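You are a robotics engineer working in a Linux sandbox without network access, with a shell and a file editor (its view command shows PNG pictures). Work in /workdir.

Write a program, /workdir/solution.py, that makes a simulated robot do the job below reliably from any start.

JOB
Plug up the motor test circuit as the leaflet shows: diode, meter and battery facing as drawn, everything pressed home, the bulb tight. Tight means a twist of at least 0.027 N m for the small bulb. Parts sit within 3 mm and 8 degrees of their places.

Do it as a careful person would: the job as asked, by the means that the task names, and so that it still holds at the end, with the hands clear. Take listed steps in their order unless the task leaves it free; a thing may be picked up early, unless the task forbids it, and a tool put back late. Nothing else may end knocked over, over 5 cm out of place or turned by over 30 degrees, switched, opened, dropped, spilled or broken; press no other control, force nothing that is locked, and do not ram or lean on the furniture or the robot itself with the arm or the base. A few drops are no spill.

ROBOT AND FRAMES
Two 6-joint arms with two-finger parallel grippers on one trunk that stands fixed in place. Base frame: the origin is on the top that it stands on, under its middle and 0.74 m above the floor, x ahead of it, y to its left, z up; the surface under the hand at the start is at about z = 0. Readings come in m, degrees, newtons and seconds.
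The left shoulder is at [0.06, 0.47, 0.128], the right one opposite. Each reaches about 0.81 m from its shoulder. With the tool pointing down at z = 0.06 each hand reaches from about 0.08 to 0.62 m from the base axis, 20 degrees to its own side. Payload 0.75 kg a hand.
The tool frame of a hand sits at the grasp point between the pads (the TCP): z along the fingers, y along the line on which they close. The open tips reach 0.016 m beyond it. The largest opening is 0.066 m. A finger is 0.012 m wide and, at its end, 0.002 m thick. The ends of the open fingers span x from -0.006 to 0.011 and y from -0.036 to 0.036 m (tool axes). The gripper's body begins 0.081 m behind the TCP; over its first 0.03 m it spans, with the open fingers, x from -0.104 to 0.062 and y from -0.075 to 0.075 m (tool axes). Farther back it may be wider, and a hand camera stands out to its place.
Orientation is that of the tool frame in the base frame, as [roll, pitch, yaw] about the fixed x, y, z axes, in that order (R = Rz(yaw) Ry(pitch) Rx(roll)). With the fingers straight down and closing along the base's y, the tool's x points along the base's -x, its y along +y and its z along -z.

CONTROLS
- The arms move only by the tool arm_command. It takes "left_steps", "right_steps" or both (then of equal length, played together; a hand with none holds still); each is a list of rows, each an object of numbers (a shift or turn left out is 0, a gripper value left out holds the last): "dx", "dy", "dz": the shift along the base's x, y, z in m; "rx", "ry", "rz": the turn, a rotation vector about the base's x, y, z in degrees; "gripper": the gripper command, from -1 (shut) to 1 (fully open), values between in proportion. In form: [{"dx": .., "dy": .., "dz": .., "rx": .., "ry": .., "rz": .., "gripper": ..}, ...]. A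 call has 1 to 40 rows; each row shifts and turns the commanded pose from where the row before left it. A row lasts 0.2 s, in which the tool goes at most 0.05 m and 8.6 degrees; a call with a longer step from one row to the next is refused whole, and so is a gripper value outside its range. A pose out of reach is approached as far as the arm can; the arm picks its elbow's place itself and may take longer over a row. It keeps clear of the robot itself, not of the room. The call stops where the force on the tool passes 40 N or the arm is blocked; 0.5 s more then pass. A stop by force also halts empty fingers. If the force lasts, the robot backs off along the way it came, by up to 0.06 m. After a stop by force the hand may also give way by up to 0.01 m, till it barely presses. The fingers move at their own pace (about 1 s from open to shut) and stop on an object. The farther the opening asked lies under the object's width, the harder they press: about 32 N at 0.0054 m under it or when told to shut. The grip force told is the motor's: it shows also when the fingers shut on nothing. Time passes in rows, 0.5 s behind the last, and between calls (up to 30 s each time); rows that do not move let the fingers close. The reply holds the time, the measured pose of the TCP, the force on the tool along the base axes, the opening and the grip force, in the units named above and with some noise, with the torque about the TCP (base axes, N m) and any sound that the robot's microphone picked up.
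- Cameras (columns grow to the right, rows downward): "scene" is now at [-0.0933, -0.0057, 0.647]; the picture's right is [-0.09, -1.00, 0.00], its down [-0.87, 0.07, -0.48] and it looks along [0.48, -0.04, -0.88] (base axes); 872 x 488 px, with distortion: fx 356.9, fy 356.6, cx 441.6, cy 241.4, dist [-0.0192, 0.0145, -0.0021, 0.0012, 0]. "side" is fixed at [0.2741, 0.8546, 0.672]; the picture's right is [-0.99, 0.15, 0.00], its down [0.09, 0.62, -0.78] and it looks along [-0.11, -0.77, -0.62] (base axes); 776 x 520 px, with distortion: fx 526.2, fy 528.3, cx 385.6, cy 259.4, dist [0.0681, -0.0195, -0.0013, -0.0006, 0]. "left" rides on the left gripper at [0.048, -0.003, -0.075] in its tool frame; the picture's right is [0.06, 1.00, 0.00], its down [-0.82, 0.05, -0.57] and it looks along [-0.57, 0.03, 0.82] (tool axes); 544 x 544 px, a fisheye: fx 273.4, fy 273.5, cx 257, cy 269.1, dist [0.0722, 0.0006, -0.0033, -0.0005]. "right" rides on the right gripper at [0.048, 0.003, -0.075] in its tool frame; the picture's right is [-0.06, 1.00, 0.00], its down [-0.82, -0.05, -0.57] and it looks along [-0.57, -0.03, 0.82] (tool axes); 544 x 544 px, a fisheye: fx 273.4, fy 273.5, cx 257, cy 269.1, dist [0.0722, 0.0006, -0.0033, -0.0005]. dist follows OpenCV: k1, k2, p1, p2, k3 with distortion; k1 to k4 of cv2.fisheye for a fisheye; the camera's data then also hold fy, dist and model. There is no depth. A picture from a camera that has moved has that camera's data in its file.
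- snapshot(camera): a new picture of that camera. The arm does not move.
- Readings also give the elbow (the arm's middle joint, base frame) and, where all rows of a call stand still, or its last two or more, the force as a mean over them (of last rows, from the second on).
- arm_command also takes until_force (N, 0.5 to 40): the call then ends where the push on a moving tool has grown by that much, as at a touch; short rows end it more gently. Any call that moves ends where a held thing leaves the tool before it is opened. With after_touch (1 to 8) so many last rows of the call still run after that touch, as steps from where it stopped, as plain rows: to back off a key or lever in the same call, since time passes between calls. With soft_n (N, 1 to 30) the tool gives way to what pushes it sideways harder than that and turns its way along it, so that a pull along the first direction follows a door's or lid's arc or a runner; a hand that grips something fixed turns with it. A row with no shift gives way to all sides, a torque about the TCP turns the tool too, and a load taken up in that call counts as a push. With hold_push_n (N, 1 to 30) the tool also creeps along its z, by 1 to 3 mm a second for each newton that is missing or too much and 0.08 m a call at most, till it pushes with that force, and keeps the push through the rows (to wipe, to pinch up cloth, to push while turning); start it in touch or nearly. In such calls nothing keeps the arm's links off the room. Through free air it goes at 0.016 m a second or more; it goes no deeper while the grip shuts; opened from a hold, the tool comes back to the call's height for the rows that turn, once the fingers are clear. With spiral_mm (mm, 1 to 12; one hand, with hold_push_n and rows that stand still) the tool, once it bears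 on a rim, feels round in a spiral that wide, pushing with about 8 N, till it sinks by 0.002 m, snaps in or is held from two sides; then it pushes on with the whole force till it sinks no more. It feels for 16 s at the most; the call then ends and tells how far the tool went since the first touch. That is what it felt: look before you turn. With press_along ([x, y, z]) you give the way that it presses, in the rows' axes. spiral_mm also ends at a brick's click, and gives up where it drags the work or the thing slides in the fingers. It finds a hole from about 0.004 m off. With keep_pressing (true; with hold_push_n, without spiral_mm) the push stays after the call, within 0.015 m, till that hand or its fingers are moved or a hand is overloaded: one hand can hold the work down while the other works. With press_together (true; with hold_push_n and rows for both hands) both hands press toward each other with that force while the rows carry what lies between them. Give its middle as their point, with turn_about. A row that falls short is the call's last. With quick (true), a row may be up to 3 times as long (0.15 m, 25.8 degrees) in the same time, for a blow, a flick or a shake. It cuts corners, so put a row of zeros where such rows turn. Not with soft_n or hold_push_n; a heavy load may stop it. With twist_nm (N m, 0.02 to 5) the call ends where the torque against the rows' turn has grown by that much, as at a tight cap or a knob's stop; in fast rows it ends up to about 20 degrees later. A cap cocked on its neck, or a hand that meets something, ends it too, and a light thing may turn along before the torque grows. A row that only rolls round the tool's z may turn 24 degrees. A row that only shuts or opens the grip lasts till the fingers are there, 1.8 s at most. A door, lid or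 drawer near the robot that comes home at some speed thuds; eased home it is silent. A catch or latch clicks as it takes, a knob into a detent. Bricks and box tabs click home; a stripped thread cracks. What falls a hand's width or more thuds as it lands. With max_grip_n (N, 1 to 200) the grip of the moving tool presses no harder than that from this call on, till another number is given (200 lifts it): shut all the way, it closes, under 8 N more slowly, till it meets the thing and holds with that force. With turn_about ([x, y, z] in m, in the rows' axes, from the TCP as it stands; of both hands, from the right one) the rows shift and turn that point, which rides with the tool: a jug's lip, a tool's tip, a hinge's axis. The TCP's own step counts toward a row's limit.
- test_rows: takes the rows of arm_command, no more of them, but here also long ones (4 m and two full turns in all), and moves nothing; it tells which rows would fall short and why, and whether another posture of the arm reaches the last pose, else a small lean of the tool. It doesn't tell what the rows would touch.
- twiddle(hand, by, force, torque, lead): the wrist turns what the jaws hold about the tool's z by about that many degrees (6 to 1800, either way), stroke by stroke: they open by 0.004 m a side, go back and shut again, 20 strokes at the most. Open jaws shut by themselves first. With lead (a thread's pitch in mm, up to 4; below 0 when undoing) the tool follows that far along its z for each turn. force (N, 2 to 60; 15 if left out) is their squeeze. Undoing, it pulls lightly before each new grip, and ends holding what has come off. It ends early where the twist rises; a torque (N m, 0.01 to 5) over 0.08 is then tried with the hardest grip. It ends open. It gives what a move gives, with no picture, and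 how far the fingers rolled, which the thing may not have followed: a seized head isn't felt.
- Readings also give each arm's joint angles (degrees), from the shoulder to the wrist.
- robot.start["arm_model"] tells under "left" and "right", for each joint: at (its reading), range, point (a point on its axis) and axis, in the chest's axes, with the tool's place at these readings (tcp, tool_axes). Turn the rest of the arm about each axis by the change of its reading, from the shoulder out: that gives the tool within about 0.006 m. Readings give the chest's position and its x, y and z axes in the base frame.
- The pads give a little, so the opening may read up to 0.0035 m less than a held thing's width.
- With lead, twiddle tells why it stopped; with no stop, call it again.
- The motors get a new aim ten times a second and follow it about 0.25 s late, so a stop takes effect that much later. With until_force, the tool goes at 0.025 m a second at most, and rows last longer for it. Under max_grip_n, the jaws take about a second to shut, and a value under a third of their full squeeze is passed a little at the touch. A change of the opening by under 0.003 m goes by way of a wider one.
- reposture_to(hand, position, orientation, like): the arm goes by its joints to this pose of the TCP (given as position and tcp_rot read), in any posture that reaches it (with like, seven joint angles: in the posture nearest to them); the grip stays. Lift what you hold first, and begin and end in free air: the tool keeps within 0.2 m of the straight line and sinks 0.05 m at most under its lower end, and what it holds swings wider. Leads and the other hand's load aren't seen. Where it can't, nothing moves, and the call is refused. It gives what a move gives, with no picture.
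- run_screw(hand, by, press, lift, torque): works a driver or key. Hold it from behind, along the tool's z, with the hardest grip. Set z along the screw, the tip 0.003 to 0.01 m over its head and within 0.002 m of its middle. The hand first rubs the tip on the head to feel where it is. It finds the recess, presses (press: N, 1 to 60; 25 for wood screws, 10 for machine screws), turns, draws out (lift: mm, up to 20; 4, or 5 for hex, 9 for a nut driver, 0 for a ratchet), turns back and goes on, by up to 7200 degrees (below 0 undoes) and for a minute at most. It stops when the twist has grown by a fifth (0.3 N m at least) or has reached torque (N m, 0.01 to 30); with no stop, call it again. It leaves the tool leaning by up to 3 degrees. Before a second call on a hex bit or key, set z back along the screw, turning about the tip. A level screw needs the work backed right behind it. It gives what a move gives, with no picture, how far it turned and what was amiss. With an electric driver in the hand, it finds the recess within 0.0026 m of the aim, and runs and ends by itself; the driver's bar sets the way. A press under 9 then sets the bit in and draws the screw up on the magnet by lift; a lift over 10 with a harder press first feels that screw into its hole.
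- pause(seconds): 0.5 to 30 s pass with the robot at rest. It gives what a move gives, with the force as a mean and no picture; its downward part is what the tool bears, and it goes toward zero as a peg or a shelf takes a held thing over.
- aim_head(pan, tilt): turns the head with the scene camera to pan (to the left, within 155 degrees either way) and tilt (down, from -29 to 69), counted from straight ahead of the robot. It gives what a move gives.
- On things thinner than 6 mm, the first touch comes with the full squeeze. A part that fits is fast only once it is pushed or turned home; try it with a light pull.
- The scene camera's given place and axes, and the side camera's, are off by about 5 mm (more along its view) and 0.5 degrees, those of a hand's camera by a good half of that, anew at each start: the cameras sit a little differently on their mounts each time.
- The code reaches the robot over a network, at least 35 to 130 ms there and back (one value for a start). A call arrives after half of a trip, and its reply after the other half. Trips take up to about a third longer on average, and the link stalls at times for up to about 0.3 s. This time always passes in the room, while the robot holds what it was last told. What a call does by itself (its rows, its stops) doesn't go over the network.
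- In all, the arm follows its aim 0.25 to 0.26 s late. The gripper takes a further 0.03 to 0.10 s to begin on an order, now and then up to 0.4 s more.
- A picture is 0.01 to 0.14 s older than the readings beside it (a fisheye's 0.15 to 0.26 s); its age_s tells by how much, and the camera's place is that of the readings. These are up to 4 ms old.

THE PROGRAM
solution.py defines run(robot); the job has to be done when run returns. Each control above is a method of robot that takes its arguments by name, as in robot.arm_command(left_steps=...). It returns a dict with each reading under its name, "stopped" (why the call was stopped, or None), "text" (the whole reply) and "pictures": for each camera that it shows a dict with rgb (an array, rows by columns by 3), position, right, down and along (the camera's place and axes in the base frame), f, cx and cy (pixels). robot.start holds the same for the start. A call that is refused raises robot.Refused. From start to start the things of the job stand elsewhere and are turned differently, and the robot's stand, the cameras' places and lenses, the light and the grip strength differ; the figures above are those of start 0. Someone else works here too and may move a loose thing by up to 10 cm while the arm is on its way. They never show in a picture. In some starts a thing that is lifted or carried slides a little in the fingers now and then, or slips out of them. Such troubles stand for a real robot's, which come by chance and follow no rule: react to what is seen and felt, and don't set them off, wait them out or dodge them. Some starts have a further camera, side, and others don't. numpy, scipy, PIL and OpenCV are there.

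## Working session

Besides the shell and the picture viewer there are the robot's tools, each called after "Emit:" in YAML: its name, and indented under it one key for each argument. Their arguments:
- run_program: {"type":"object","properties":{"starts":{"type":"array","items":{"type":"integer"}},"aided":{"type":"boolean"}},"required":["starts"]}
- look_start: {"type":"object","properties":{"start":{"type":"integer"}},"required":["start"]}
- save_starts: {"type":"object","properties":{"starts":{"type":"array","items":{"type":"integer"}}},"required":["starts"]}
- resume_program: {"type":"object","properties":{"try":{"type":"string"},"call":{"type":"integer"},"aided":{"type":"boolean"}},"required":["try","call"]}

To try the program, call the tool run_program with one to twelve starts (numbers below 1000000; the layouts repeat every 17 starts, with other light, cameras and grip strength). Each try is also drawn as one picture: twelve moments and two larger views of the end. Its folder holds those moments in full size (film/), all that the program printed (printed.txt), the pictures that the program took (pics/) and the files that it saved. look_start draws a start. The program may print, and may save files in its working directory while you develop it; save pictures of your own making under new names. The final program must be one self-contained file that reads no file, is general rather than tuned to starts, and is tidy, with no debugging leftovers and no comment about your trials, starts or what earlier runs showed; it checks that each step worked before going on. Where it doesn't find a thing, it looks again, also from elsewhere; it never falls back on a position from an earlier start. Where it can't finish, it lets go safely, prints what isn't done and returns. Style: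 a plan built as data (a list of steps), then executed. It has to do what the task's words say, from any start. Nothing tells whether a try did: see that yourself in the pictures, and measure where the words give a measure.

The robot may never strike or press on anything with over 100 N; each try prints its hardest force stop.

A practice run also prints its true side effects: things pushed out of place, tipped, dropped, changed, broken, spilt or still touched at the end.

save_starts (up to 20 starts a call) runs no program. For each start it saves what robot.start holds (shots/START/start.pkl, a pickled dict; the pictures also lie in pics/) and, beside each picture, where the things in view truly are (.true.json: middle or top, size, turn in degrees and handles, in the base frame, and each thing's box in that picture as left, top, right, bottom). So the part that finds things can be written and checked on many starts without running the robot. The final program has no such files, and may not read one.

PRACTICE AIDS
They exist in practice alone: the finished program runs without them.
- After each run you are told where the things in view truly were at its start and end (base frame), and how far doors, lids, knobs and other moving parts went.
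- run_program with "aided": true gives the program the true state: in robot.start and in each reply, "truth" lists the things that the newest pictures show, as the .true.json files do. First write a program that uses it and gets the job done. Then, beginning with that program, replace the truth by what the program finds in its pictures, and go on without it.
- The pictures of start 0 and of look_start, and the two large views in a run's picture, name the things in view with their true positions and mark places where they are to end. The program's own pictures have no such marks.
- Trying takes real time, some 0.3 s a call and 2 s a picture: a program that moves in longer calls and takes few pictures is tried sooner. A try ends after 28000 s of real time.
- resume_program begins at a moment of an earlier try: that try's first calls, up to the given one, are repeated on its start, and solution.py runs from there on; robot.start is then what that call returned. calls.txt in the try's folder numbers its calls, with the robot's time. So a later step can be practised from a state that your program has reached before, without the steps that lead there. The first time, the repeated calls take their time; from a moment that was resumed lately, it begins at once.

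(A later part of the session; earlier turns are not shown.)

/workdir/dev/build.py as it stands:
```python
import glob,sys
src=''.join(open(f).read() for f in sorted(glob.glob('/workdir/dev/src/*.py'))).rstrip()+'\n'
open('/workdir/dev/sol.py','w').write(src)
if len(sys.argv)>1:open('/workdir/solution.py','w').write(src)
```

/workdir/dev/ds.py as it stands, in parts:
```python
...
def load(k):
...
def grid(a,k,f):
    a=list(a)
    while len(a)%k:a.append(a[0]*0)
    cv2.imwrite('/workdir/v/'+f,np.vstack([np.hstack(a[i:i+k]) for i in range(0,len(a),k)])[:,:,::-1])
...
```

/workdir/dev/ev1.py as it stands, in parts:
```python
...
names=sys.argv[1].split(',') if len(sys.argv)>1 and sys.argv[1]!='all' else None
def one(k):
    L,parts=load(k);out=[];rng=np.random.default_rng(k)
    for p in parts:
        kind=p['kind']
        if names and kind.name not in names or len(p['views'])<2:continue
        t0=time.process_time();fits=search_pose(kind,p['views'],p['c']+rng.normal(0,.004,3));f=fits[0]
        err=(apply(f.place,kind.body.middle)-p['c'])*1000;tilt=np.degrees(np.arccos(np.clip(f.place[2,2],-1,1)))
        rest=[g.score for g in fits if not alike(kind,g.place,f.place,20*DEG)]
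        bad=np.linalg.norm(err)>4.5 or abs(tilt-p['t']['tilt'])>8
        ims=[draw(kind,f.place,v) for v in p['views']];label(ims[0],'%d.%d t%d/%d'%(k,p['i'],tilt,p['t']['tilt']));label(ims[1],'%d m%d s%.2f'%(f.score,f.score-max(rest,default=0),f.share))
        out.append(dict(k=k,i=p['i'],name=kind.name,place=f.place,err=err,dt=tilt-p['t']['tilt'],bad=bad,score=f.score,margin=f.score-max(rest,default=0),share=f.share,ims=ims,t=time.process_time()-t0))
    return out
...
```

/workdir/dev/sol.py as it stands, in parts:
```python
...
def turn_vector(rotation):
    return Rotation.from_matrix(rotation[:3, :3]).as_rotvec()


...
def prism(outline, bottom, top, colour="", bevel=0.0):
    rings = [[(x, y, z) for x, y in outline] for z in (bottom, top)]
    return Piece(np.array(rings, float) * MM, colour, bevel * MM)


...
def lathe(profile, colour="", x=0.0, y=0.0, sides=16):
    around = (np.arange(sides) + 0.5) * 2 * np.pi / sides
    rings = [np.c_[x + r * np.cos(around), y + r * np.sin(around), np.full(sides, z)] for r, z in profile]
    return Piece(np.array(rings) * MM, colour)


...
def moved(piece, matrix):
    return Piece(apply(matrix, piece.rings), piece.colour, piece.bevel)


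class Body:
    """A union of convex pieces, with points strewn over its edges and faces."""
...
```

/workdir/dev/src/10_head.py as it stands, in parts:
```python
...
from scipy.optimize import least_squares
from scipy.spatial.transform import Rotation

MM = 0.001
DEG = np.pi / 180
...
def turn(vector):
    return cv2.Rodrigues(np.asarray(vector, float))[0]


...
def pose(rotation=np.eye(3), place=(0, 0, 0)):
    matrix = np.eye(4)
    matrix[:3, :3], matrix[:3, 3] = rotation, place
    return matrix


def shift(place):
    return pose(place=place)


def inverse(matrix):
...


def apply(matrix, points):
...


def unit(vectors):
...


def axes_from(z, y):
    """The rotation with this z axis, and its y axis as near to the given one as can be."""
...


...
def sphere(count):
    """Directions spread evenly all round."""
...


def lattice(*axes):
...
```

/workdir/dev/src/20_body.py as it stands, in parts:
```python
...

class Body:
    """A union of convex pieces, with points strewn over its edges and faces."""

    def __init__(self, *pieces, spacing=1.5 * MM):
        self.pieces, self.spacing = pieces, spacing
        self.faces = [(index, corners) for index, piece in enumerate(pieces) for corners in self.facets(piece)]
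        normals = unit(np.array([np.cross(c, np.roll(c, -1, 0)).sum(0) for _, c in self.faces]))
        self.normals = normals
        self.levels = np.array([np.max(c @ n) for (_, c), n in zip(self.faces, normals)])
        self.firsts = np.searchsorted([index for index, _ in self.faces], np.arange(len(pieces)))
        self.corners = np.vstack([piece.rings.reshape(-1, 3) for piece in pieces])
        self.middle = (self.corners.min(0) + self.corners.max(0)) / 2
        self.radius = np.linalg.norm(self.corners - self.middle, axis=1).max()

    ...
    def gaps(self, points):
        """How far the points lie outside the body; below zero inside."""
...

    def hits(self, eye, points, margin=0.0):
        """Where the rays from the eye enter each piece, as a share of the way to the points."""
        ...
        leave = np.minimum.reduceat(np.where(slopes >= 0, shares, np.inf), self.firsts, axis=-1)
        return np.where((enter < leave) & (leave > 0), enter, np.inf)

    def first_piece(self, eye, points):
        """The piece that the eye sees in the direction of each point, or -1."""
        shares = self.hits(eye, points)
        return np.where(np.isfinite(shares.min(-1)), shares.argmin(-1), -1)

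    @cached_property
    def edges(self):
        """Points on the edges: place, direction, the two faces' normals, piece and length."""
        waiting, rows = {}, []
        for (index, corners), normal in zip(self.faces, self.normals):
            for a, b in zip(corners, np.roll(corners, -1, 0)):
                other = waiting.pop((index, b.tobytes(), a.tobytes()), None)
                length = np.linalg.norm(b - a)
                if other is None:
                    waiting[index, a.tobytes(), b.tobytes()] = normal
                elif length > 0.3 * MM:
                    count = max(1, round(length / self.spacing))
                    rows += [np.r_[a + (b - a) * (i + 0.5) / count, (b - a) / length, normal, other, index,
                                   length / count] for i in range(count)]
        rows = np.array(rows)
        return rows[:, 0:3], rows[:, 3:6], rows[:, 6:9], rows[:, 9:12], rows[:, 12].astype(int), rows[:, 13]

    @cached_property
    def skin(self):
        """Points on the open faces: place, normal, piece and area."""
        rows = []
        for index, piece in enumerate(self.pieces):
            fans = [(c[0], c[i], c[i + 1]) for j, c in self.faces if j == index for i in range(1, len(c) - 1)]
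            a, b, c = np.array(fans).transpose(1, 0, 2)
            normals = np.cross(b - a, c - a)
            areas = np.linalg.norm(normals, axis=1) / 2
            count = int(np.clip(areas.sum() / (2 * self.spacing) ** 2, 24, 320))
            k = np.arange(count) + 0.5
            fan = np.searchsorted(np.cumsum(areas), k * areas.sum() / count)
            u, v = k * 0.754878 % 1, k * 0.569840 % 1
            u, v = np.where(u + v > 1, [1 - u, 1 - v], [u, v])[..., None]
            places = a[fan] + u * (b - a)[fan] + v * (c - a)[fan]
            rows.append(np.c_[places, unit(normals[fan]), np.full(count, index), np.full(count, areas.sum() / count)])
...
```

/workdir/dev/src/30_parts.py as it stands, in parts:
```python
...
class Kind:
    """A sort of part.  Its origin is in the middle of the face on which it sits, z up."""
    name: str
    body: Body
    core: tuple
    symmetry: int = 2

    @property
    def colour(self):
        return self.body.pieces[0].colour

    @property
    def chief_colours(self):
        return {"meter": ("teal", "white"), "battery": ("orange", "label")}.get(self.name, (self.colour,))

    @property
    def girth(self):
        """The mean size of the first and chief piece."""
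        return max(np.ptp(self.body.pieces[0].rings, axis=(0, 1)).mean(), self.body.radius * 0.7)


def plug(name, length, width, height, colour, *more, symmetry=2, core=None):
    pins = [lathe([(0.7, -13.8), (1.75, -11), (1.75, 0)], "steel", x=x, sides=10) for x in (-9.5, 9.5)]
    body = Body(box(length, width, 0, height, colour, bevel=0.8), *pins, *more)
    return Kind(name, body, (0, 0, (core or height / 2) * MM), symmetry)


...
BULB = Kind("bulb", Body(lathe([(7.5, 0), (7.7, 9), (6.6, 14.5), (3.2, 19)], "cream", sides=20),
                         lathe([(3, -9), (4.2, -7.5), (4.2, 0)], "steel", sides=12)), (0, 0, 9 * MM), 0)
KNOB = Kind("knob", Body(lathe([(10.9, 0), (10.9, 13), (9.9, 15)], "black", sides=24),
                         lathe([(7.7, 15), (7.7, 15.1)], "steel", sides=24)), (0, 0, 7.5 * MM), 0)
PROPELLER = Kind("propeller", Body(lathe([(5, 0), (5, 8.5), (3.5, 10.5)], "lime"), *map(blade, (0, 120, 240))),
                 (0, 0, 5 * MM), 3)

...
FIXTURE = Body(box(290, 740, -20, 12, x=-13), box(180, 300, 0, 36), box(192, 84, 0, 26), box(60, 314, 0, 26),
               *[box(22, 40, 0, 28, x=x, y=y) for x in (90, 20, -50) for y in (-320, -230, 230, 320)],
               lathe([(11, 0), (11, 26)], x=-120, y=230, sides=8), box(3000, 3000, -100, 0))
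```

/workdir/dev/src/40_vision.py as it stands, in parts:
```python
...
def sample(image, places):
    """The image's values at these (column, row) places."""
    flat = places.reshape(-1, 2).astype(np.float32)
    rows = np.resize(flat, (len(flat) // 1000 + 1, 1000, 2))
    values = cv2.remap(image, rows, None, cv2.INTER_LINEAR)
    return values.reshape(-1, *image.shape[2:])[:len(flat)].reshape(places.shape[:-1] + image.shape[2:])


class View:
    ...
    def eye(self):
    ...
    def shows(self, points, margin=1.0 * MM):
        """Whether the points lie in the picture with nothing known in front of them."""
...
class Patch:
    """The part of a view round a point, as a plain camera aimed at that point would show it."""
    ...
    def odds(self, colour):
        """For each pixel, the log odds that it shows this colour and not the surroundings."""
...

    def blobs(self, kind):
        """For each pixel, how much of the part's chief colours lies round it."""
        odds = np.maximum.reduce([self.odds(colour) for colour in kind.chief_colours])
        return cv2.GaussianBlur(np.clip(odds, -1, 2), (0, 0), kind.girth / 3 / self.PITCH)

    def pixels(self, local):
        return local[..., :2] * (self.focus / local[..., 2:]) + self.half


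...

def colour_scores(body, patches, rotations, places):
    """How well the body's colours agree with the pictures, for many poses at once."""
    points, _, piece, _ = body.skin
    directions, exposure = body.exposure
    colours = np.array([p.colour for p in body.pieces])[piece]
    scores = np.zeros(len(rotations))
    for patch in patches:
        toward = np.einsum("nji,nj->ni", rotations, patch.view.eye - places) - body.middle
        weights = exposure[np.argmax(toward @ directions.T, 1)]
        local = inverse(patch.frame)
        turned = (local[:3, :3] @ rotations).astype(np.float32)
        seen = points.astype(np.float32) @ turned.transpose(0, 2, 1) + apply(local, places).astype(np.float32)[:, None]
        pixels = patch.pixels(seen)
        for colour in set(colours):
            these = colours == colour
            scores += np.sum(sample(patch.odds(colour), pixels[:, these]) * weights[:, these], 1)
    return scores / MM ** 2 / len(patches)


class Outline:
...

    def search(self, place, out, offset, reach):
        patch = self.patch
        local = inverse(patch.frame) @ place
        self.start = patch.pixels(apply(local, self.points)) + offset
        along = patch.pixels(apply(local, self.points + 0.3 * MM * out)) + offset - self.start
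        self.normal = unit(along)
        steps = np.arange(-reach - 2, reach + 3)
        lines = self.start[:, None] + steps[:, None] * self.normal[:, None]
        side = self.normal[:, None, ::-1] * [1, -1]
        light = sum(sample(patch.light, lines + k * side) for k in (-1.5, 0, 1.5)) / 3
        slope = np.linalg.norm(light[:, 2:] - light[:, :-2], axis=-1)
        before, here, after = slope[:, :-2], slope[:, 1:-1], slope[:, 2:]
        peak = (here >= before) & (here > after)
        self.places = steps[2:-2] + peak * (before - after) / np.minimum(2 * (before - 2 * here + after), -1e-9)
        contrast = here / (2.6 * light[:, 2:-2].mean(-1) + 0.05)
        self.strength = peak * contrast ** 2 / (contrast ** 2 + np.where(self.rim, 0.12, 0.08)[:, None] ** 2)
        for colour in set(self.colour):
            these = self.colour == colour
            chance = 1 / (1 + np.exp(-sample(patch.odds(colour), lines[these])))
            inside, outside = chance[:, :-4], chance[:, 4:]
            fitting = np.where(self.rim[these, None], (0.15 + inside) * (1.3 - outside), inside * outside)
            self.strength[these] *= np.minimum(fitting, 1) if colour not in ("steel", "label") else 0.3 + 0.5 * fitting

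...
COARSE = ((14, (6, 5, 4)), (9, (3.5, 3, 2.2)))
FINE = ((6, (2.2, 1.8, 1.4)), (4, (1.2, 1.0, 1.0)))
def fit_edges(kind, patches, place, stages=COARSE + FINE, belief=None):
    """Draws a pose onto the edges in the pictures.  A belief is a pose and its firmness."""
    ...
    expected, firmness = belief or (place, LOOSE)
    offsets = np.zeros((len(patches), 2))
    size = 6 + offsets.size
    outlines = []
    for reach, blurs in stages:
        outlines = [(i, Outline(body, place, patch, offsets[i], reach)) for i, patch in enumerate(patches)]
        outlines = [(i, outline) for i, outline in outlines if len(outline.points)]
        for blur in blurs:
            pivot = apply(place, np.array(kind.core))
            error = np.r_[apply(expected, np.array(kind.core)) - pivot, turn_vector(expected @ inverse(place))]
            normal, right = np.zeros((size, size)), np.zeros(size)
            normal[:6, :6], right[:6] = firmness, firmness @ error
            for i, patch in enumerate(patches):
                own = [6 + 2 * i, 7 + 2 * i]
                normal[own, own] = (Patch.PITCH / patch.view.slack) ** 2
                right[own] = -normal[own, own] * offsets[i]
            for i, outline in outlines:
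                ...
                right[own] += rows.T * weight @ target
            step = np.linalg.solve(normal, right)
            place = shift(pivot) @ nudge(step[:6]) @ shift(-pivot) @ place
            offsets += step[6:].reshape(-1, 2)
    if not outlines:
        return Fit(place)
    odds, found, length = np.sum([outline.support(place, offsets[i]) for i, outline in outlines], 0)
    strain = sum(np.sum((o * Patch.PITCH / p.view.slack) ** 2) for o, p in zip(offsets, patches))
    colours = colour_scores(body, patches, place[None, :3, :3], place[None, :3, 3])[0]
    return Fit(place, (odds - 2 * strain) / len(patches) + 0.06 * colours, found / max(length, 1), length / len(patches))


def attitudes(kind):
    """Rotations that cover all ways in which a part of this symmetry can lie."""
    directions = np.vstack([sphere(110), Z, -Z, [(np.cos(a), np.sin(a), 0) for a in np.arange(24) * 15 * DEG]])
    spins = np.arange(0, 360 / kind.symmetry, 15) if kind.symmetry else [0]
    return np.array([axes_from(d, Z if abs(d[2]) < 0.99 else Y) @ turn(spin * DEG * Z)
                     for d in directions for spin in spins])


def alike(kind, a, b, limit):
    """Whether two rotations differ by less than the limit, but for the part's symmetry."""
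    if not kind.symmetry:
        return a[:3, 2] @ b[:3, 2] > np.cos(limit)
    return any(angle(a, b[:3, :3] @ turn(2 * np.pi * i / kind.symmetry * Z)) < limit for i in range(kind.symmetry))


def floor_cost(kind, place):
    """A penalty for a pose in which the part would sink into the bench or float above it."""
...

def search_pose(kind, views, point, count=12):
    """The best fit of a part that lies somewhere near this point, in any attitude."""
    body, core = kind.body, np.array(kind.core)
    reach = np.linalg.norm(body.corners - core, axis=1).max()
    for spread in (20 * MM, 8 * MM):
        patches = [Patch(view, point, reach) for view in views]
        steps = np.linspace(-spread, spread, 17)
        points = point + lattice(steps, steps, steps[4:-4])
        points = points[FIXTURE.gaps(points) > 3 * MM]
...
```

View /workdir/v/a.png

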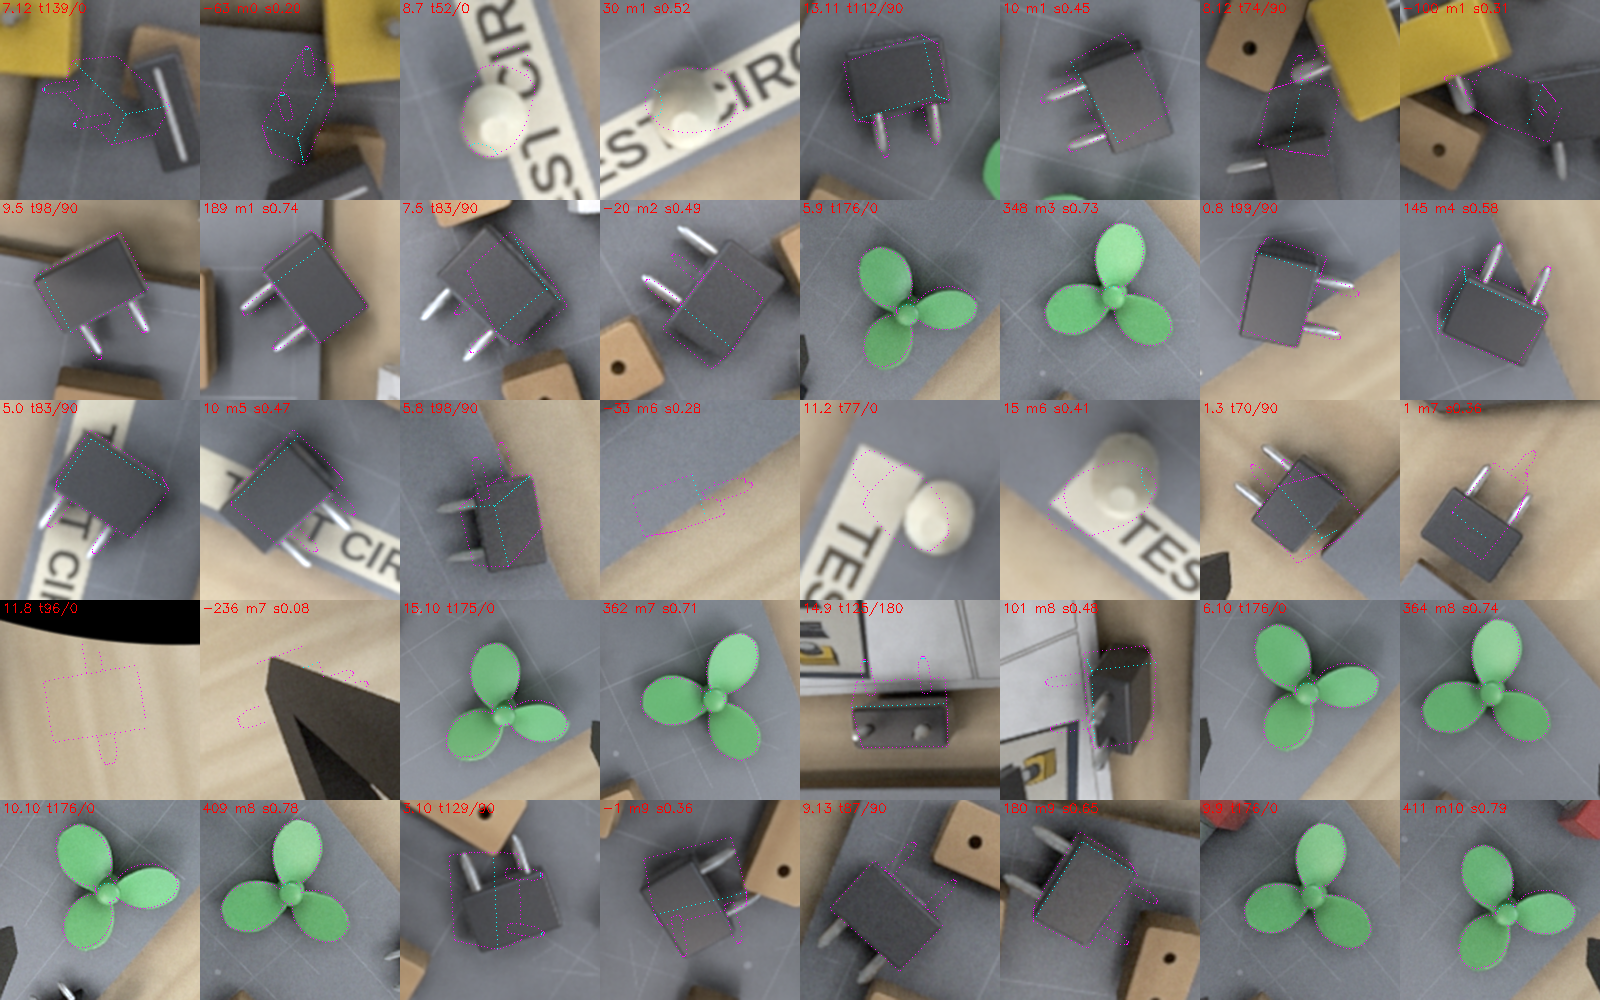

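```bash
cd /workdir/dev; python3 - <<'EOF'
f='src/20_body.py';s=open(f).read()
s=s.replace('''    @cached_property
    def skin(self):''','''    def outline(self, eye):
        """The edges seen from the eye: points, outward directions, whether on a rim, lengths, colours."""
        points, along, first, second, piece, length = self.edges
        sight = unit(points - eye)
        facing = np.sum(first * sight, 1), np.sum(second * sight, 1)
        rim = (facing[0] < 0) != (facing[1] < 0)
        fold = (np.maximum(*facing) < -0.12) & (np.sum(first * second, 1) < 0.6)
        across = np.cross(along, sight)
        slant = np.linalg.norm(across, axis=1)
        keep = (rim | fold) & (slant > 0.3)
        points, piece, rim, ridge, length = (a[keep] for a in (points, piece, rim, first + second, length * slant))
        out = unit(across[keep] * np.sum(across[keep] * ridge, 1, keepdims=True))
        bevel = self.bevels[piece, None]
        points = points + bevel * (np.where(rim[:, None], out, unit(ridge)) - 1.25 * ridge)
        inner, outer = (self.first_piece(eye, points + side * out) for side in (-0.45 * MM, 0.45 * MM + bevel))
        keep = (inner == piece) & np.where(rim, self.colours[outer] != self.colours[piece], outer == piece)
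        return points[keep], out[keep], rim[keep], length[keep] / MM, self.colours[piece[keep]]

    @cached_property
    def skin(self):''')
a=s.index("    @cached_property\n    def exposure")
s=s[:a]+'''    @cached_property
    def exposure(self):
        """For each of the SIGHTS, the area that each point of the skin shows."""
        places, normals, _, areas = self.skin
        free = [self.hits(self.middle + 0.15 * d, places + 0.05 * MM * normals).min(1) > 0.9999 for d in SIGHTS]
        return (np.maximum(SIGHTS @ normals.T, 0) * areas / MM ** 2 * free).astype(np.float32)

    @cached_property
    def sketches(self):
        """For each of the SIGHTS, some points of the outline with outward directions and weights."""
        rows = []
        for direction in SIGHTS:
            points, out, rim, length, colour = self.outline(self.middle + 0.15 * direction)
            weight = np.cumsum(length * np.where(rim, 1, 0.5) * np.where(colour == "steel", 0.7, 1))
            chosen = np.searchsorted(weight, (np.arange(80) + 0.5) * weight[-1] / 80)
            rows.append(np.c_[points[chosen], out[chosen], np.full(80, weight[-1] / 80)])
        return np.float32(rows)


'''
s=s.replace("        self.middle = ","        self.colours = np.array([piece.colour for piece in pieces] + [\"\"])\n        self.bevels = np.array([piece.bevel for piece in pieces])\n        self.middle = ")
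s=s.replace("class Body:","SIGHTS = sphere(300)\n\n\nclass Body:")
open(f,'w').write(s)

f='src/40_vision.py';s=open(f).read()
a=s.index("def colour_scores");b=s.index("    def search(self, place")
s=s[:a]+'''def quick_scores(body, patches, rotations, places, moves=np.zeros((1, 3)), edges=True, stride=1):
    """How well the body agrees with the pictures, for many poses and many shifts of each."""
    points, _, piece, _ = (a[::stride] for a in body.skin)
    colours = body.colours[piece]
    scores = np.zeros((len(rotations), len(moves)), np.float32)
    for patch in patches:
        toward = np.einsum("nji,nj->ni", rotations, patch.view.eye - places) - body.middle
        sight = np.argmax(toward @ SIGHTS.T, 1)
        local = inverse(patch.frame)
        turned, origins = np.float32(local[:3, :3] @ rotations).transpose(0, 2, 1), np.float32(apply(local, places))
        slides = np.float32(patch.pixels(origins.mean(0) + moves @ local[:3, :3].T) - patch.pixels(origins.mean(0)))
        pixels = patch.pixels(np.float32(points) @ turned + origins[:, None])
        areas = 0.06 * stride * body.exposure[sight, ::stride]
        layers = [(patch.odds(c), pixels[:, colours == c], areas[:, colours == c]) for c in set(colours)]
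        if edges:
            sketch = body.sketches[sight]
            pixels = patch.pixels(sketch[..., :3] @ turned + origins[:, None])
            out = sketch[..., 3:6] @ turned
            pixels[..., 1] += np.round(np.arctan2(out[..., 1], out[..., 0]) * 8 / np.pi) % 8 * len(patch.free)
            layers.append((patch.edge_odds, pixels, sketch[..., 6]))
        for image, pixels, weights in layers:
            for i, slide in enumerate(slides):
                scores[:, i] += np.einsum("ij,ij->i", sample(image, pixels + slide), weights)
    return scores / len(patches)


class Outline:
    """The edges that a body in a given pose shows in a patch, and the edges found near them."""

    def __init__(self, body, place, patch, offset, reach):
        self.patch = patch
        outline = body.outline(apply(inverse(place), patch.view.eye))
        shown = patch.view.shows(apply(place, outline[0]))
        self.points, out, self.rim, self.length, self.colour = (a[shown] for a in outline)
        if shown.any():
            self.search(place, out, offset, reach)

'''+s[b:]
s=s.replace('''    def blobs(self, kind):''','''    @cached_property
    def edge_odds(self):
        """For eight directions, one image under the other: the log odds of an edge near each pixel."""
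        light = cv2.GaussianBlur(self.light, (0, 0), 0.8)
        gx, gy = (cv2.Sobel(light, cv2.CV_32F, *order, scale=0.25) for order in ((1, 0), (0, 1)))
        slope = np.sqrt(np.sum(gx * gx + gy * gy, -1))
        way = 0.5 * np.arctan2(2 * np.sum(gx * gy, -1), np.sum(gx * gx - gy * gy, -1))
        here = np.indices(slope.shape)[::-1].transpose(1, 2, 0)
        step = np.stack([np.cos(way), np.sin(way)], -1)
        peak = (slope >= sample(slope, here + step)) & (slope > sample(slope, here - step))
        contrast = slope / (2.6 * light.mean(-1) + 0.05)
        strength = peak * contrast ** 2 / (contrast ** 2 + 0.1 ** 2)
        near = [cv2.GaussianBlur(np.float32(strength * np.cos(way - k * np.pi / 8) ** 12), (0, 0), 2.6) for k in range(8)]
        return np.vstack([np.log(0.3 + 5 * np.minimum(6.5 * n, 1)) * self.free for n in near])

    def blobs(self, kind):''')
s=s.replace("colours = colour_scores(body, patches, place[None, :3, :3], place[None, :3, 3])[0]","colours = quick_scores(body, patches, place[None, :3, :3], place[None, :3, 3], edges=False)[0, 0]").replace("+ 0.06 * colours,","+ colours,")
a=s.index("def attitudes");b=s.index("def alike");s=s[:a]+s[b:]
a=s.index("def search_pose")
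s=s[:a]+'''def floors_near(point):
    """The heights of the surfaces that a part near this point may lie on."""
    spots = point * [1, 1, 0] + lattice([-0.015, 0, 0.015], [-0.015, 0, 0.015], [0])
    return {round(1 - FIXTURE.hits(spot + Z, spot[None]).min(), 4) for spot in spots}


def best_shifts(kind, patches, rotations, places, moves):
    scores = quick_scores(kind.body, patches, rotations, places, moves, stride=3)
    return rotations, places + moves[scores.argmax(1)], scores.max(1)


def distinct(kind, rotations, places, scores, count):
    starts = []
    for i in np.argsort(-scores):
        if not any(alike(kind, rotations[i], start, 24 * DEG) for start in starts):
            starts.append(pose(rotations[i], places[i]))
        if len(starts) == count:
            break
    return starts


def settled(kind, patches, fit):
    """The fit with the part flat on the bench, if the pictures allow that."""
    ups = kind.resting[:, 2]
    up = unit(fit.place[2, :3] * [1, 1, 0]) if not kind.symmetry and abs(fit.place[2, 2]) < 0.3 else \\
        ups[np.argmax(ups @ fit.place[2, :3])]
    core = apply(fit.place, kind.core)
    flat = shift(core) @ pose(turn(np.cross(fit.place[:3, :3] @ up, Z))) @ shift(-core) @ fit.place
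    gap = min((apply(flat, kind.body.corners)[:, 2].min() - floor for floor in floors_near(core)), key=abs)
    if up @ fit.place[2, :3] < np.cos(14 * DEG) or abs(gap) > 7 * MM:
        return fit
    flat = shift(-gap * Z) @ flat
    firmness = np.diag(1 / np.array([8 * MM, 8 * MM, 0.25 * MM, 0.3 * DEG, 0.3 * DEG, 25 * DEG]) ** 2)
    level = fit_edges(kind, patches, flat, COARSE[1:] + FINE, (flat, firmness))
    level.score += 20
    return max(fit, level, key=lambda f: f.score)


def search_pose(kind, views, point, spread=12 * MM):
    """The fits, best first, of a part that lies somewhere near this point in any attitude."""
    body, core = kind.body, kind.core
    patches = [Patch(view, point, np.linalg.norm(body.corners - core, axis=1).max()) for view in views]
    steps = np.arange(-spread, spread + MM, 2 * MM)
    lowest = np.min(body.corners @ kind.resting[:, 2].T, 0)
    level = []
    for floor in floors_near(point):
        places = np.c_[point[:2] - (kind.resting @ core)[:, :2], floor - lowest]
        level.append(best_shifts(kind, patches, kind.resting, places, lattice(steps, steps, [0])))
    starts = distinct(kind, *map(np.concatenate, zip(*level)), 6)
    points = point + lattice(steps, steps, steps)
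    points = points[FIXTURE.gaps(points) > 3 * MM]
    blob = points[np.argmax(sum(sample(p.blobs(kind), p.pixels(apply(inverse(p.frame), points))) for p in patches))]
    rotations, places = kind.attitudes, blob - kind.attitudes @ core
    for keep, step in ((500, 3.5 * MM), (150, 2.5 * MM), (None, 1.2 * MM)):
        moves = step * (lattice(*[[-1, 0, 1]] * 3) if len(rotations) < 600 else np.r_[np.eye(3), -np.eye(3), [0 * Z]])
        rotations, places, scores = best_shifts(kind, patches, rotations, places, moves)
        best = np.argsort(-scores)[:keep]
        rotations, places, scores = rotations[best], places[best], scores[best]
    starts += distinct(kind, rotations, places, scores, 6)
    fits = [fit_edges(kind, patches, start, COARSE[1:] + FINE) for start in starts]
    best = max(fits, key=lambda fit: fit.score - floor_cost(kind, fit.place))
    quarters = [turn(k * 90 * DEG * axis) for axis in np.eye(3) for k in (1, 2, 3)]
    fits += [fit_edges(kind, patches, best.place @ shift(core) @ pose(q) @ shift(-core)) for q in quarters
             if not alike(kind, np.eye(3), q, DEG)]
    fits = sorted(fits, key=lambda fit: floor_cost(kind, fit.place) - fit.score)[:6]
    fits = [settled(kind, patches, fit) for fit in fits]
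    for fit in fits:
        fit.score -= floor_cost(kind, fit.place)
    return sorted(fits, key=lambda fit: -fit.score)


'''
s=s.replace("np.array(kind.core)","kind.core")
s=s.replace('''    flat = places.reshape(-1, 2).astype(np.float32)
    rows = np.resize(flat, (len(flat) // 1000 + 1, 1000, 2))
    values = cv2.remap(image, rows, None, cv2.INTER_LINEAR)
    return values.reshape(-1, *image.shape[2:])[:len(flat)].reshape(places.shape[:-1] + image.shape[2:])
''','''    rows = np.float32(places).reshape(len(places), -1, 2)
    return cv2.remap(image, rows, None, cv2.INTER_LINEAR).reshape(places.shape[:-1] + image.shape[2:])
''')
s=s.replace("local[..., :2] * (self.focus / local[..., 2:]) + self.half","local[..., :2] * (float(self.focus) / local[..., 2:]) + self.half")
open(f,'w').write(s)
f='src/30_parts.py';s=open(f).read()
s=s.replace("    core: tuple","    core: np.ndarray").replace("(0, 0, (core or height / 2) * MM)","(core or height / 2) * MM * Z").replace("(0, 0, 9 * MM), 0","9 * MM * Z, 0").replace("(0, 0, 7.5 * MM), 0","7.5 * MM * Z, 0").replace("(0, 0, 5 * MM), 3","5 * MM * Z, 3")
s=s.replace('''

def plug(''','''
    @cached_property
    def attitudes(self):
        """Rotations that cover all ways in which the part can lie."""
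        spins = np.arange(0, 360 / self.symmetry, 18) if self.symmetry else [0]
        return np.array([axes_from(d, Z) @ turn(spin * DEG * Z) for d in sphere(130) for spin in spins])

    @cached_property
    def resting(self):
        """The rotations in which the part can lie on a level surface."""
        ups = [X, Z, -Z]
        if self.symmetry:
            hull = ConvexHull(self.body.corners)
            a, b, c = hull.points[hull.simplices].transpose(1, 0, 2)
            areas = np.linalg.norm(np.cross(b - a, c - a), axis=1) / 2
            ups += [-X, Y, -Y]
            for i in np.argsort(-areas):
                up = -hull.equations[i, :3]
                if areas[i] > 150 * MM ** 2 and abs(up[0]) < 0.1 and np.max(np.array(ups) @ up) < np.cos(4 * DEG):
                    ups.append(up)
        return np.array([turn(yaw * DEG * Z) @ axes_from(up, np.roll(up, 1) + 0.1).T
                         for up in ups for yaw in range(0, 360, 10 if self.symmetry or up[0] else 360)])


def plug(''')
open(f,'w').write(s)
f='src/10_head.py';s=open(f).read();s=s.replace("from scipy.spatial.tr","from scipy.spatial import ConvexHull\nfrom scipy.spatial.tr");open(f,'w').write(s)
s=open('ev1.py').read().replace("rng.normal(0,.004,3)","rng.normal(0,.003,3)+(0,0,0)").replace("p['c']+rng","core(p)+rng").replace("def one(k):","B={(r['k'],r['i']):r['place'] for r in pickle.load(open('/workdir/data/boot.pkl','rb'))}\ndef core(p):return apply(B[p['k'],p['i']],p['kind'].core)\ndef one(k):").replace("np.linalg.norm(err)>4.5","np.linalg.norm(err)>4.5+2*(kind is PROPELLER)").replace("if names and kind.name not in names or","if (k,p['i']) in((5,8),(11,8)) or names and kind.name not in names or");open('ev1.py','w').write(s)
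EOF
python3 build.py; time python3 ev1.py
```

```text
battery        n 17 bad 1 err [ 0.2 -0.2  0. ] [0.8 0.5 0.5] tilt 0.8 score [288. 474.] margin [ 7. 50. 75.] share [0.69 0.78] t 1.9
bulb           n 17 bad 0 err [ 0.4 -0.1  0.2] [1.2 0.5 0.2] tilt 0.0 score [ 75. 123.] margin [15. 33. 40.] share [0.72 0.97] t 0.5
bulb holder    n 17 bad 0 err [ 0.2  0.  -0.4] [1.1 0.8 0.6] tilt 0.7 score [266. 338.] margin [ 90. 143. 159.] share [0.7  0.86] t 1.4
diode          n 17 bad 3 err [-0.1  0.2 -0.8] [0.8 0.6 0.9] tilt 1.6 score [196. 349.] margin [1. 3. 9.] share [0.79 0.89] t 1.3
fuse           n 17 bad 0 err [ 0.  -0.1 -0.4] [1.2 1.  0.7] tilt 0.7 score [253. 318.] margin [35. 49. 88.] share [0.74 0.82] t 1.3
knob           n 17 bad 0 err [ 0.1 -0.4 -0.5] [0.7 0.7 0.2] tilt 0.7 score [132. 217.] margin [ 13.  89. 104.] share [0.83 0.95] t 0.5
link           n 67 bad 2 err [0.1 0.  0. ] [1.3 0.7 0.6] tilt 1.2 score [ 29. 231.] margin [24. 50. 73.] share [0.46 0.8 ] t 1.2
meter          n 17 bad 1 err [0.  0.1 0.4] [1.1 0.5 0.6] tilt 0.3 score [392. 647.] margin [ 20. 302. 361.] share [0.87 0.97] t 1.4
motor          n 17 bad 1 err [-0.2  0.1 -1. ] [1.  0.5 1. ] tilt 1.7 score [209. 415.] margin [ 35.  92. 121.] share [0.65 0.8 ] t 2.0
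propeller      n 17 bad 17 err [ 0.  -5.9 -1.6] [4.5 3.9 1. ] tilt 2.4 score [351. 378.] margin [ 7. 10. 15.] share [0.65 0.76] t 1.1
resistor       n 17 bad 1 err [-0.5  0.1 -0.8] [0.7 0.8 1.1] tilt 1.1 score [254. 323.] margin [ 51.  58. 113.] share [0.69 0.84] t 1.3
speed control  n 16 bad 1 err [-0.6  0.5 -0.8] [1.4 0.7 1. ] tilt 0.5 score [345. 393.] margin [29. 32. 48.] share [0.8  0.93] t 1.3
real	2m52.618s
user	5m21.725s
sys	0m2.834s
```

View /workdir/v/a.png

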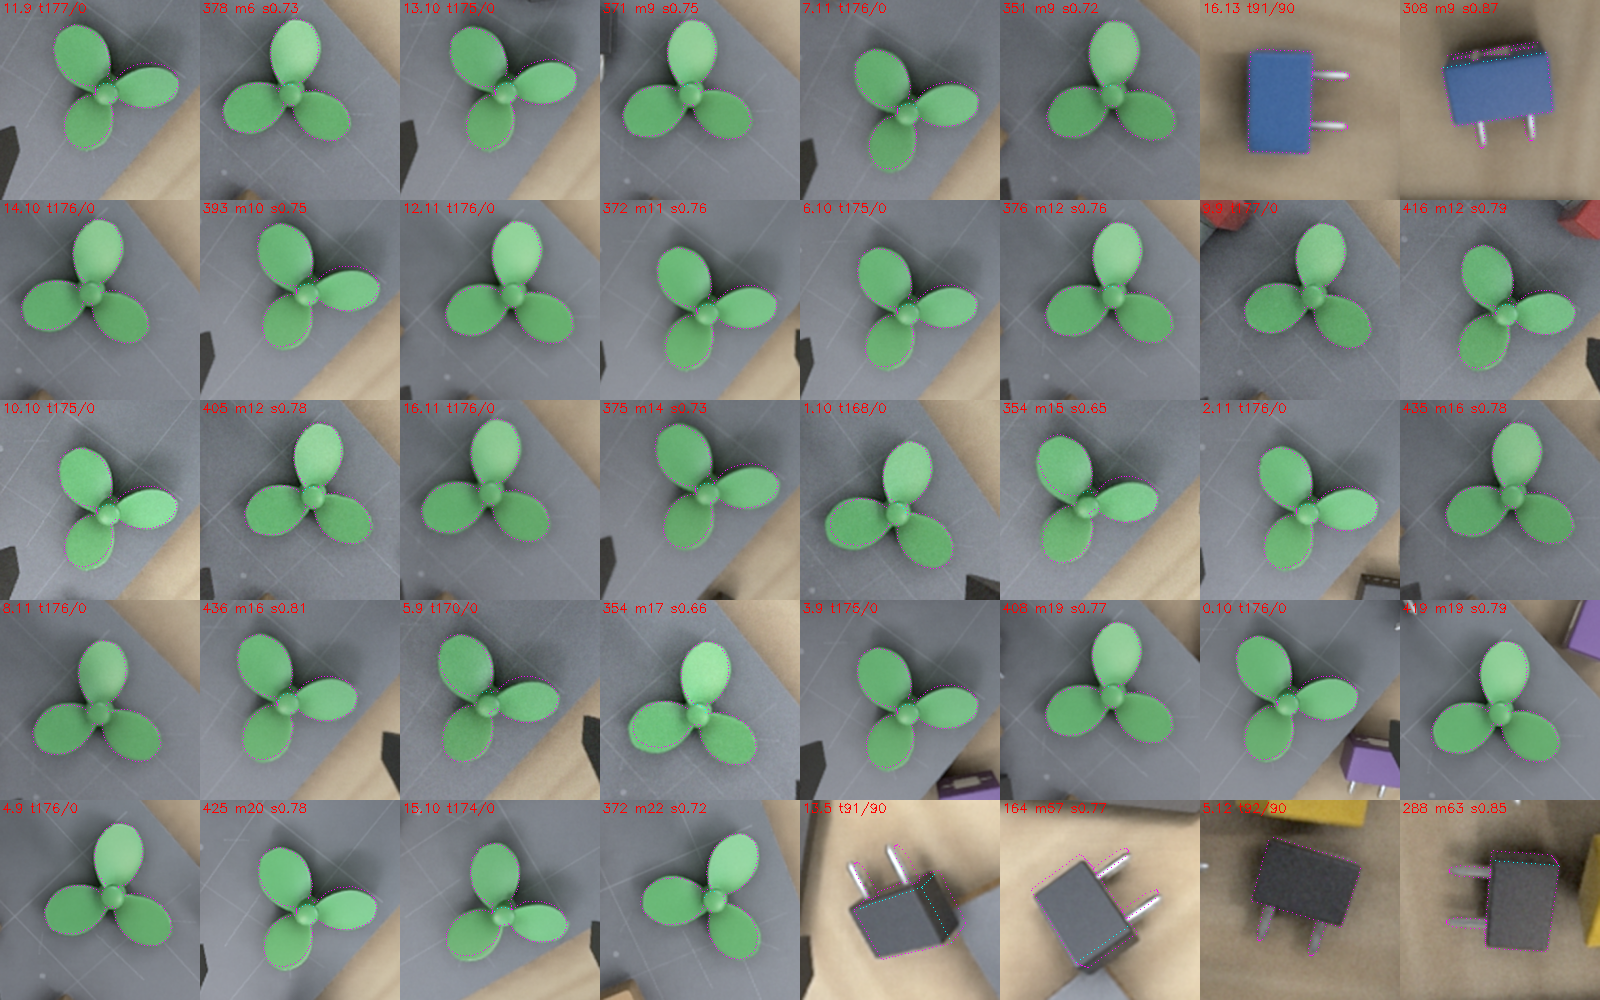

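```bash
cd /workdir/dev; cat > /tmp/a.py <<'EOF'
import sys;sys.path.insert(0,'/workdir/dev')
from ds import *
R=pickle.load(open('/workdir/data/fits.pkl','rb'))
B=[r for r in R if r['bad'] and r['name']!='propeller']
for r in B:print(r['k'],r['i'],r['name'],r['err'].round(1),round(r['dt']),round(r['score']),round(r['share'],2))
B+=sorted([r for r in R if not r['bad']],key=lambda r:r['share'])[:16-len(B)]
grid([i for r in B for i in r['ims']],8,'a.png')
# propeller shape
D=[]
for k in(0,4,10,15,2):
    L,parts=load(k);p=[p for p in parts if p['kind'] is PROPELLER][0];c=np.array([-.12,-.275,.027])
    V=[v['view'] for v in L if v['cam']=='right' and v['view'].shows(c+lattice([-.035,.035],[-.035,.035],[0])).all() and np.linalg.norm(v['view'].eye-c)<.26]
    D.append([Patch(v,c,.036) for v in V])
def make(x):
    around=np.arange(16)*2*np.pi/16
    leaf=prism(np.c_[x[0]+x[1]*np.cos(around),x[2]*np.sin(around)*(1+x[6]*np.cos(around))],-.3,.3,'lime')
    return Kind('propeller',Body(lathe([(x[5],0),(x[5],x[7]),(3,10.5)],'lime'),*[moved(leaf,pose(turn(b*DEG*Z)@turn(x[3]*DEG*X),(0,0,x[4]*MM))) for b in(0,120,240)]),5*MM*Z,3)
def sc(x,show=False):
    K=make(x);s=pose(turn(90*DEG*Z),[-.12,-.275,.022]);F=[fit_edges(K,P,s,belief=(s,np.diag(1/np.array([2*MM,2*MM,.1*MM,.1*DEG,.1*DEG,10*DEG])**2))) for P in D]
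    if show:print([ (f.place[:3,3]*1000).round(1) for f in F],[round(f.share,2) for f in F],np.degrees(turn_vector(F[0].place)))
    return np.mean([f.score for f in F])
x=np.array([19.5,15.5,11.5,0,5,5,0,8.5]);st=np.array([.6,.6,.6,8,1,.4,.08,1]);b=sc(x)
for it in range(5):
    for i in range(8):
        for s in(1,-1):
            while True:
                y=x.copy();y[i]+=s*st[i];v=sc(y)
                if v<=b or y[7]>10:break
                x,b=y,v
    if it in(1,3):st/=2
print(x,sc(x,True))
EOF
time python3 /tmp/a.py
```

```text
1 7 battery [ 5.6  1.1 -0.2] -9 264 0.71
2 14 diode [-2.6  3.  -2.2] 1 325 0.89
5 10 diode [5.8 2.1 0.2] 0 389 0.91
5 11 speed control [ 5.5 -1.2 -1.2] -108 381 0.84
5 12 link [6.1 0.5 1.3] 3 288 0.85
5 13 motor [ 6.4 -0.7  0.2] -1 398 0.84
5 14 resistor [ 6.7  0.2 -0.1] 0 320 0.8
7 3 meter [2.5 2.  3.8] 2 277 0.67
13 5 link [-3.2 -0.1 -4.3] 2 164 0.77
16 13 diode [-4.4  2.1 -3.2] 1 308 0.87
[array([-118.2, -275.3,   22.1]), array([-118.7, -274.6,   21.8]), array([-118.6, -274.8,   22. ]), array([-118.2, -274.5,   22. ]), array([-118.7, -274.2,   21.8])] [np.float64(0.97), np.float64(0.97), np.float64(0.97), np.float64(0.95), np.float64(0.96)] [-0.071 -0.011 98.198]
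[18.9  15.5  12.1  20.    3.75  6.9   0.1   5.5 ] 563.898299304809
real	0m30.604s
user	0m30.057s
sys	0m0.350s
```

View /workdir/v/a.png

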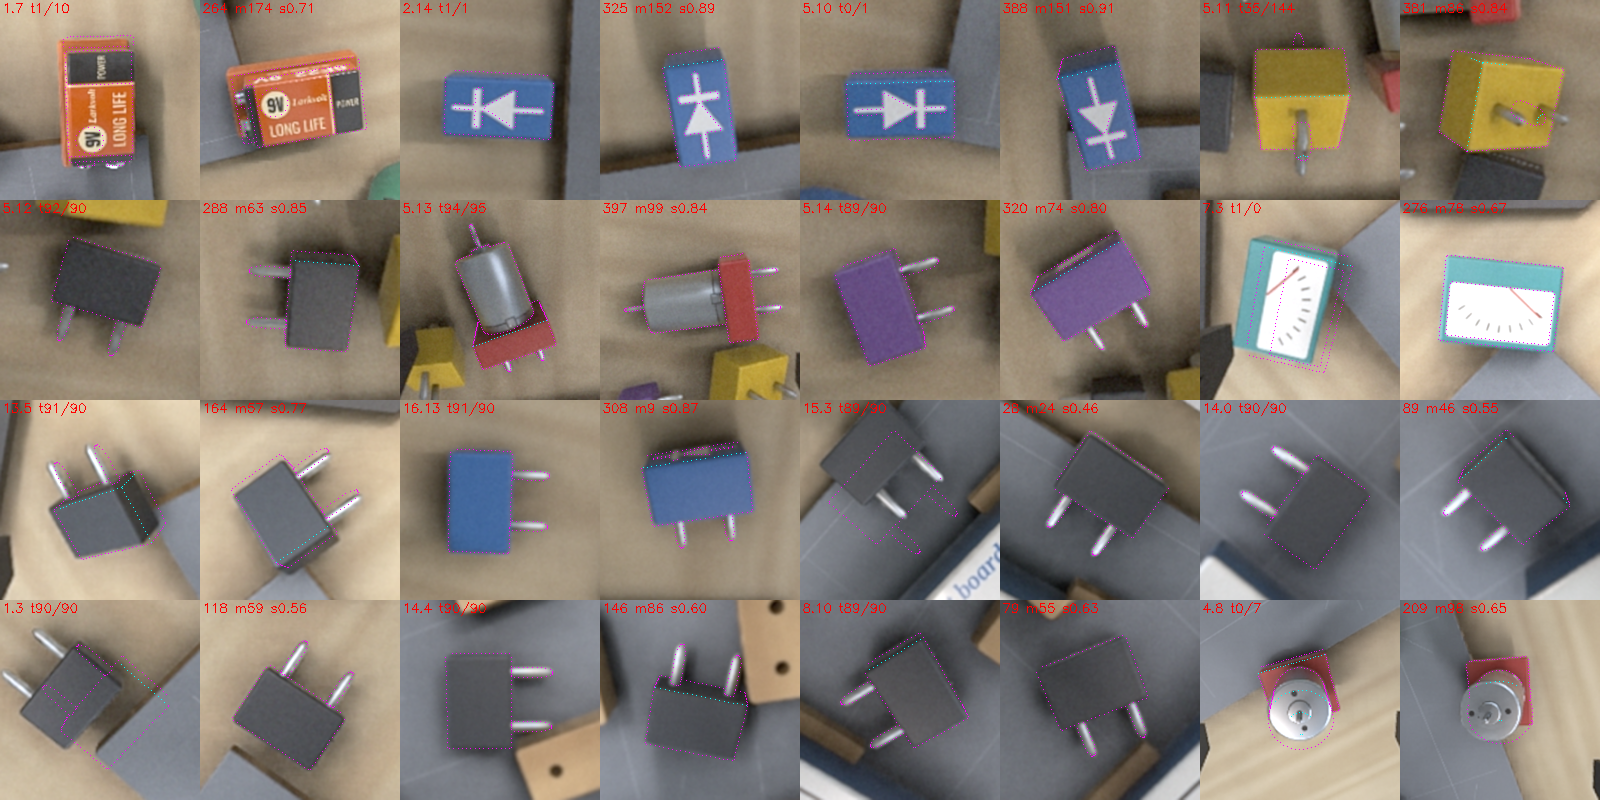

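```bash
cd /workdir/dev; cat > /tmp/a.py <<'EOF'
import sys; sys.path.insert(0,'/workdir/dev')
from drv import *
for k in(0,3,7):
    S=pickle.load(open(f'/workdir/runs/008_start{k}/sys.pkl','rb'));o=[]
    for j in range(6):
        A=S[14+40*j:54+40*j];lag=np.degrees([x['qc'][j]-ik('right',x['M'])[j] for x in A])
        o.append('%.2f/%.2f'%(lag[5:8].mean(),lag[23:28].mean()))
    print(k,o)
for k in range(17):
    for f in('scene','side','left','right'):
        try:T_=json.load(open(f'/workdir/shots/{k}/pics/000_{f}.true.json'))['things']
        except Exception:continue
        p=[t for t in json.load(open(f'/workdir/shots/{k}/pics/000_scene.true.json'))['things'] if 'propeller' in t['name']][0]['centre']
        for t in T_:
            if ('leaf' in t['name'] or 'shirt' in t['name']) and k in(0,1,5,15,9):print(k,f,t['name'],np.round(np.array(t['centre'])-[p[0]+.116,p[1]+.27,0],3),t['size'],t['yaw'],t['tilt'],t['foot_top_z'])
import ds
from ds import *
ims=[]
for k in(0,1,15):
    L,_=ds.load(k);v=[v for v in L if v['tag']=='leaf'][0]['view'];s=L[0]['view'];r=[]
    xs=np.arange(.45,-.4,-.002);ys=np.arange(.65,-.65,-.002);Yy,Xx=np.meshgrid(ys,xs)
    im=(np.clip(s.colours(np.stack([Xx,Yy,0*Xx],-1)),0,1)*255).astype(np.uint8)
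    for i,x in enumerate(xs):
        if abs(x*10-round(x*10))<1e-6:im[i,::3]=(255,0,0) if abs(x)<1e-6 else(0,255,255)
    for i,x in enumerate(ys):
        if abs(x*10-round(x*10))<1e-6:im[::3,i]=(255,0,0) if abs(x)<1e-6 else(0,255,255)
    ims.append(im)
grid(ims,2,'a.png')
EOF
python3 /tmp/a.py | sort -u | head -30
```

```text
0 ['0.37/0.77', '-2.17/0.39', '-0.04/0.42', '-1.32/-0.93', '-1.10/-0.48', '0.56/1.07']
15 left circuit leaflet [ 0.27  -0.003  0.133] [0.42, 0.193, 0.265] -90.0 0 [0.0, 0.265]
15 right circuit leaflet [ 0.27  -0.003  0.133] [0.42, 0.193, 0.265] -90.0 0 [0.0, 0.265]
15 scene circuit leaflet [ 0.27  -0.003  0.133] [0.42, 0.193, 0.265] -90.0 0 [0.0, 0.265]
15 side circuit leaflet [ 0.27  -0.003  0.133] [0.42, 0.193, 0.265] -90.0 0 [0.0, 0.265]
3 ['0.39/0.64', '-1.85/0.64', '0.02/0.59', '-1.56/-1.02', '-1.64/-1.02', '0.66/1.22']
7 ['0.49/0.67', '-2.01/0.57', '-0.06/0.60', '-1.47/-1.04', '-1.62/-0.96', '0.58/1.18']
```

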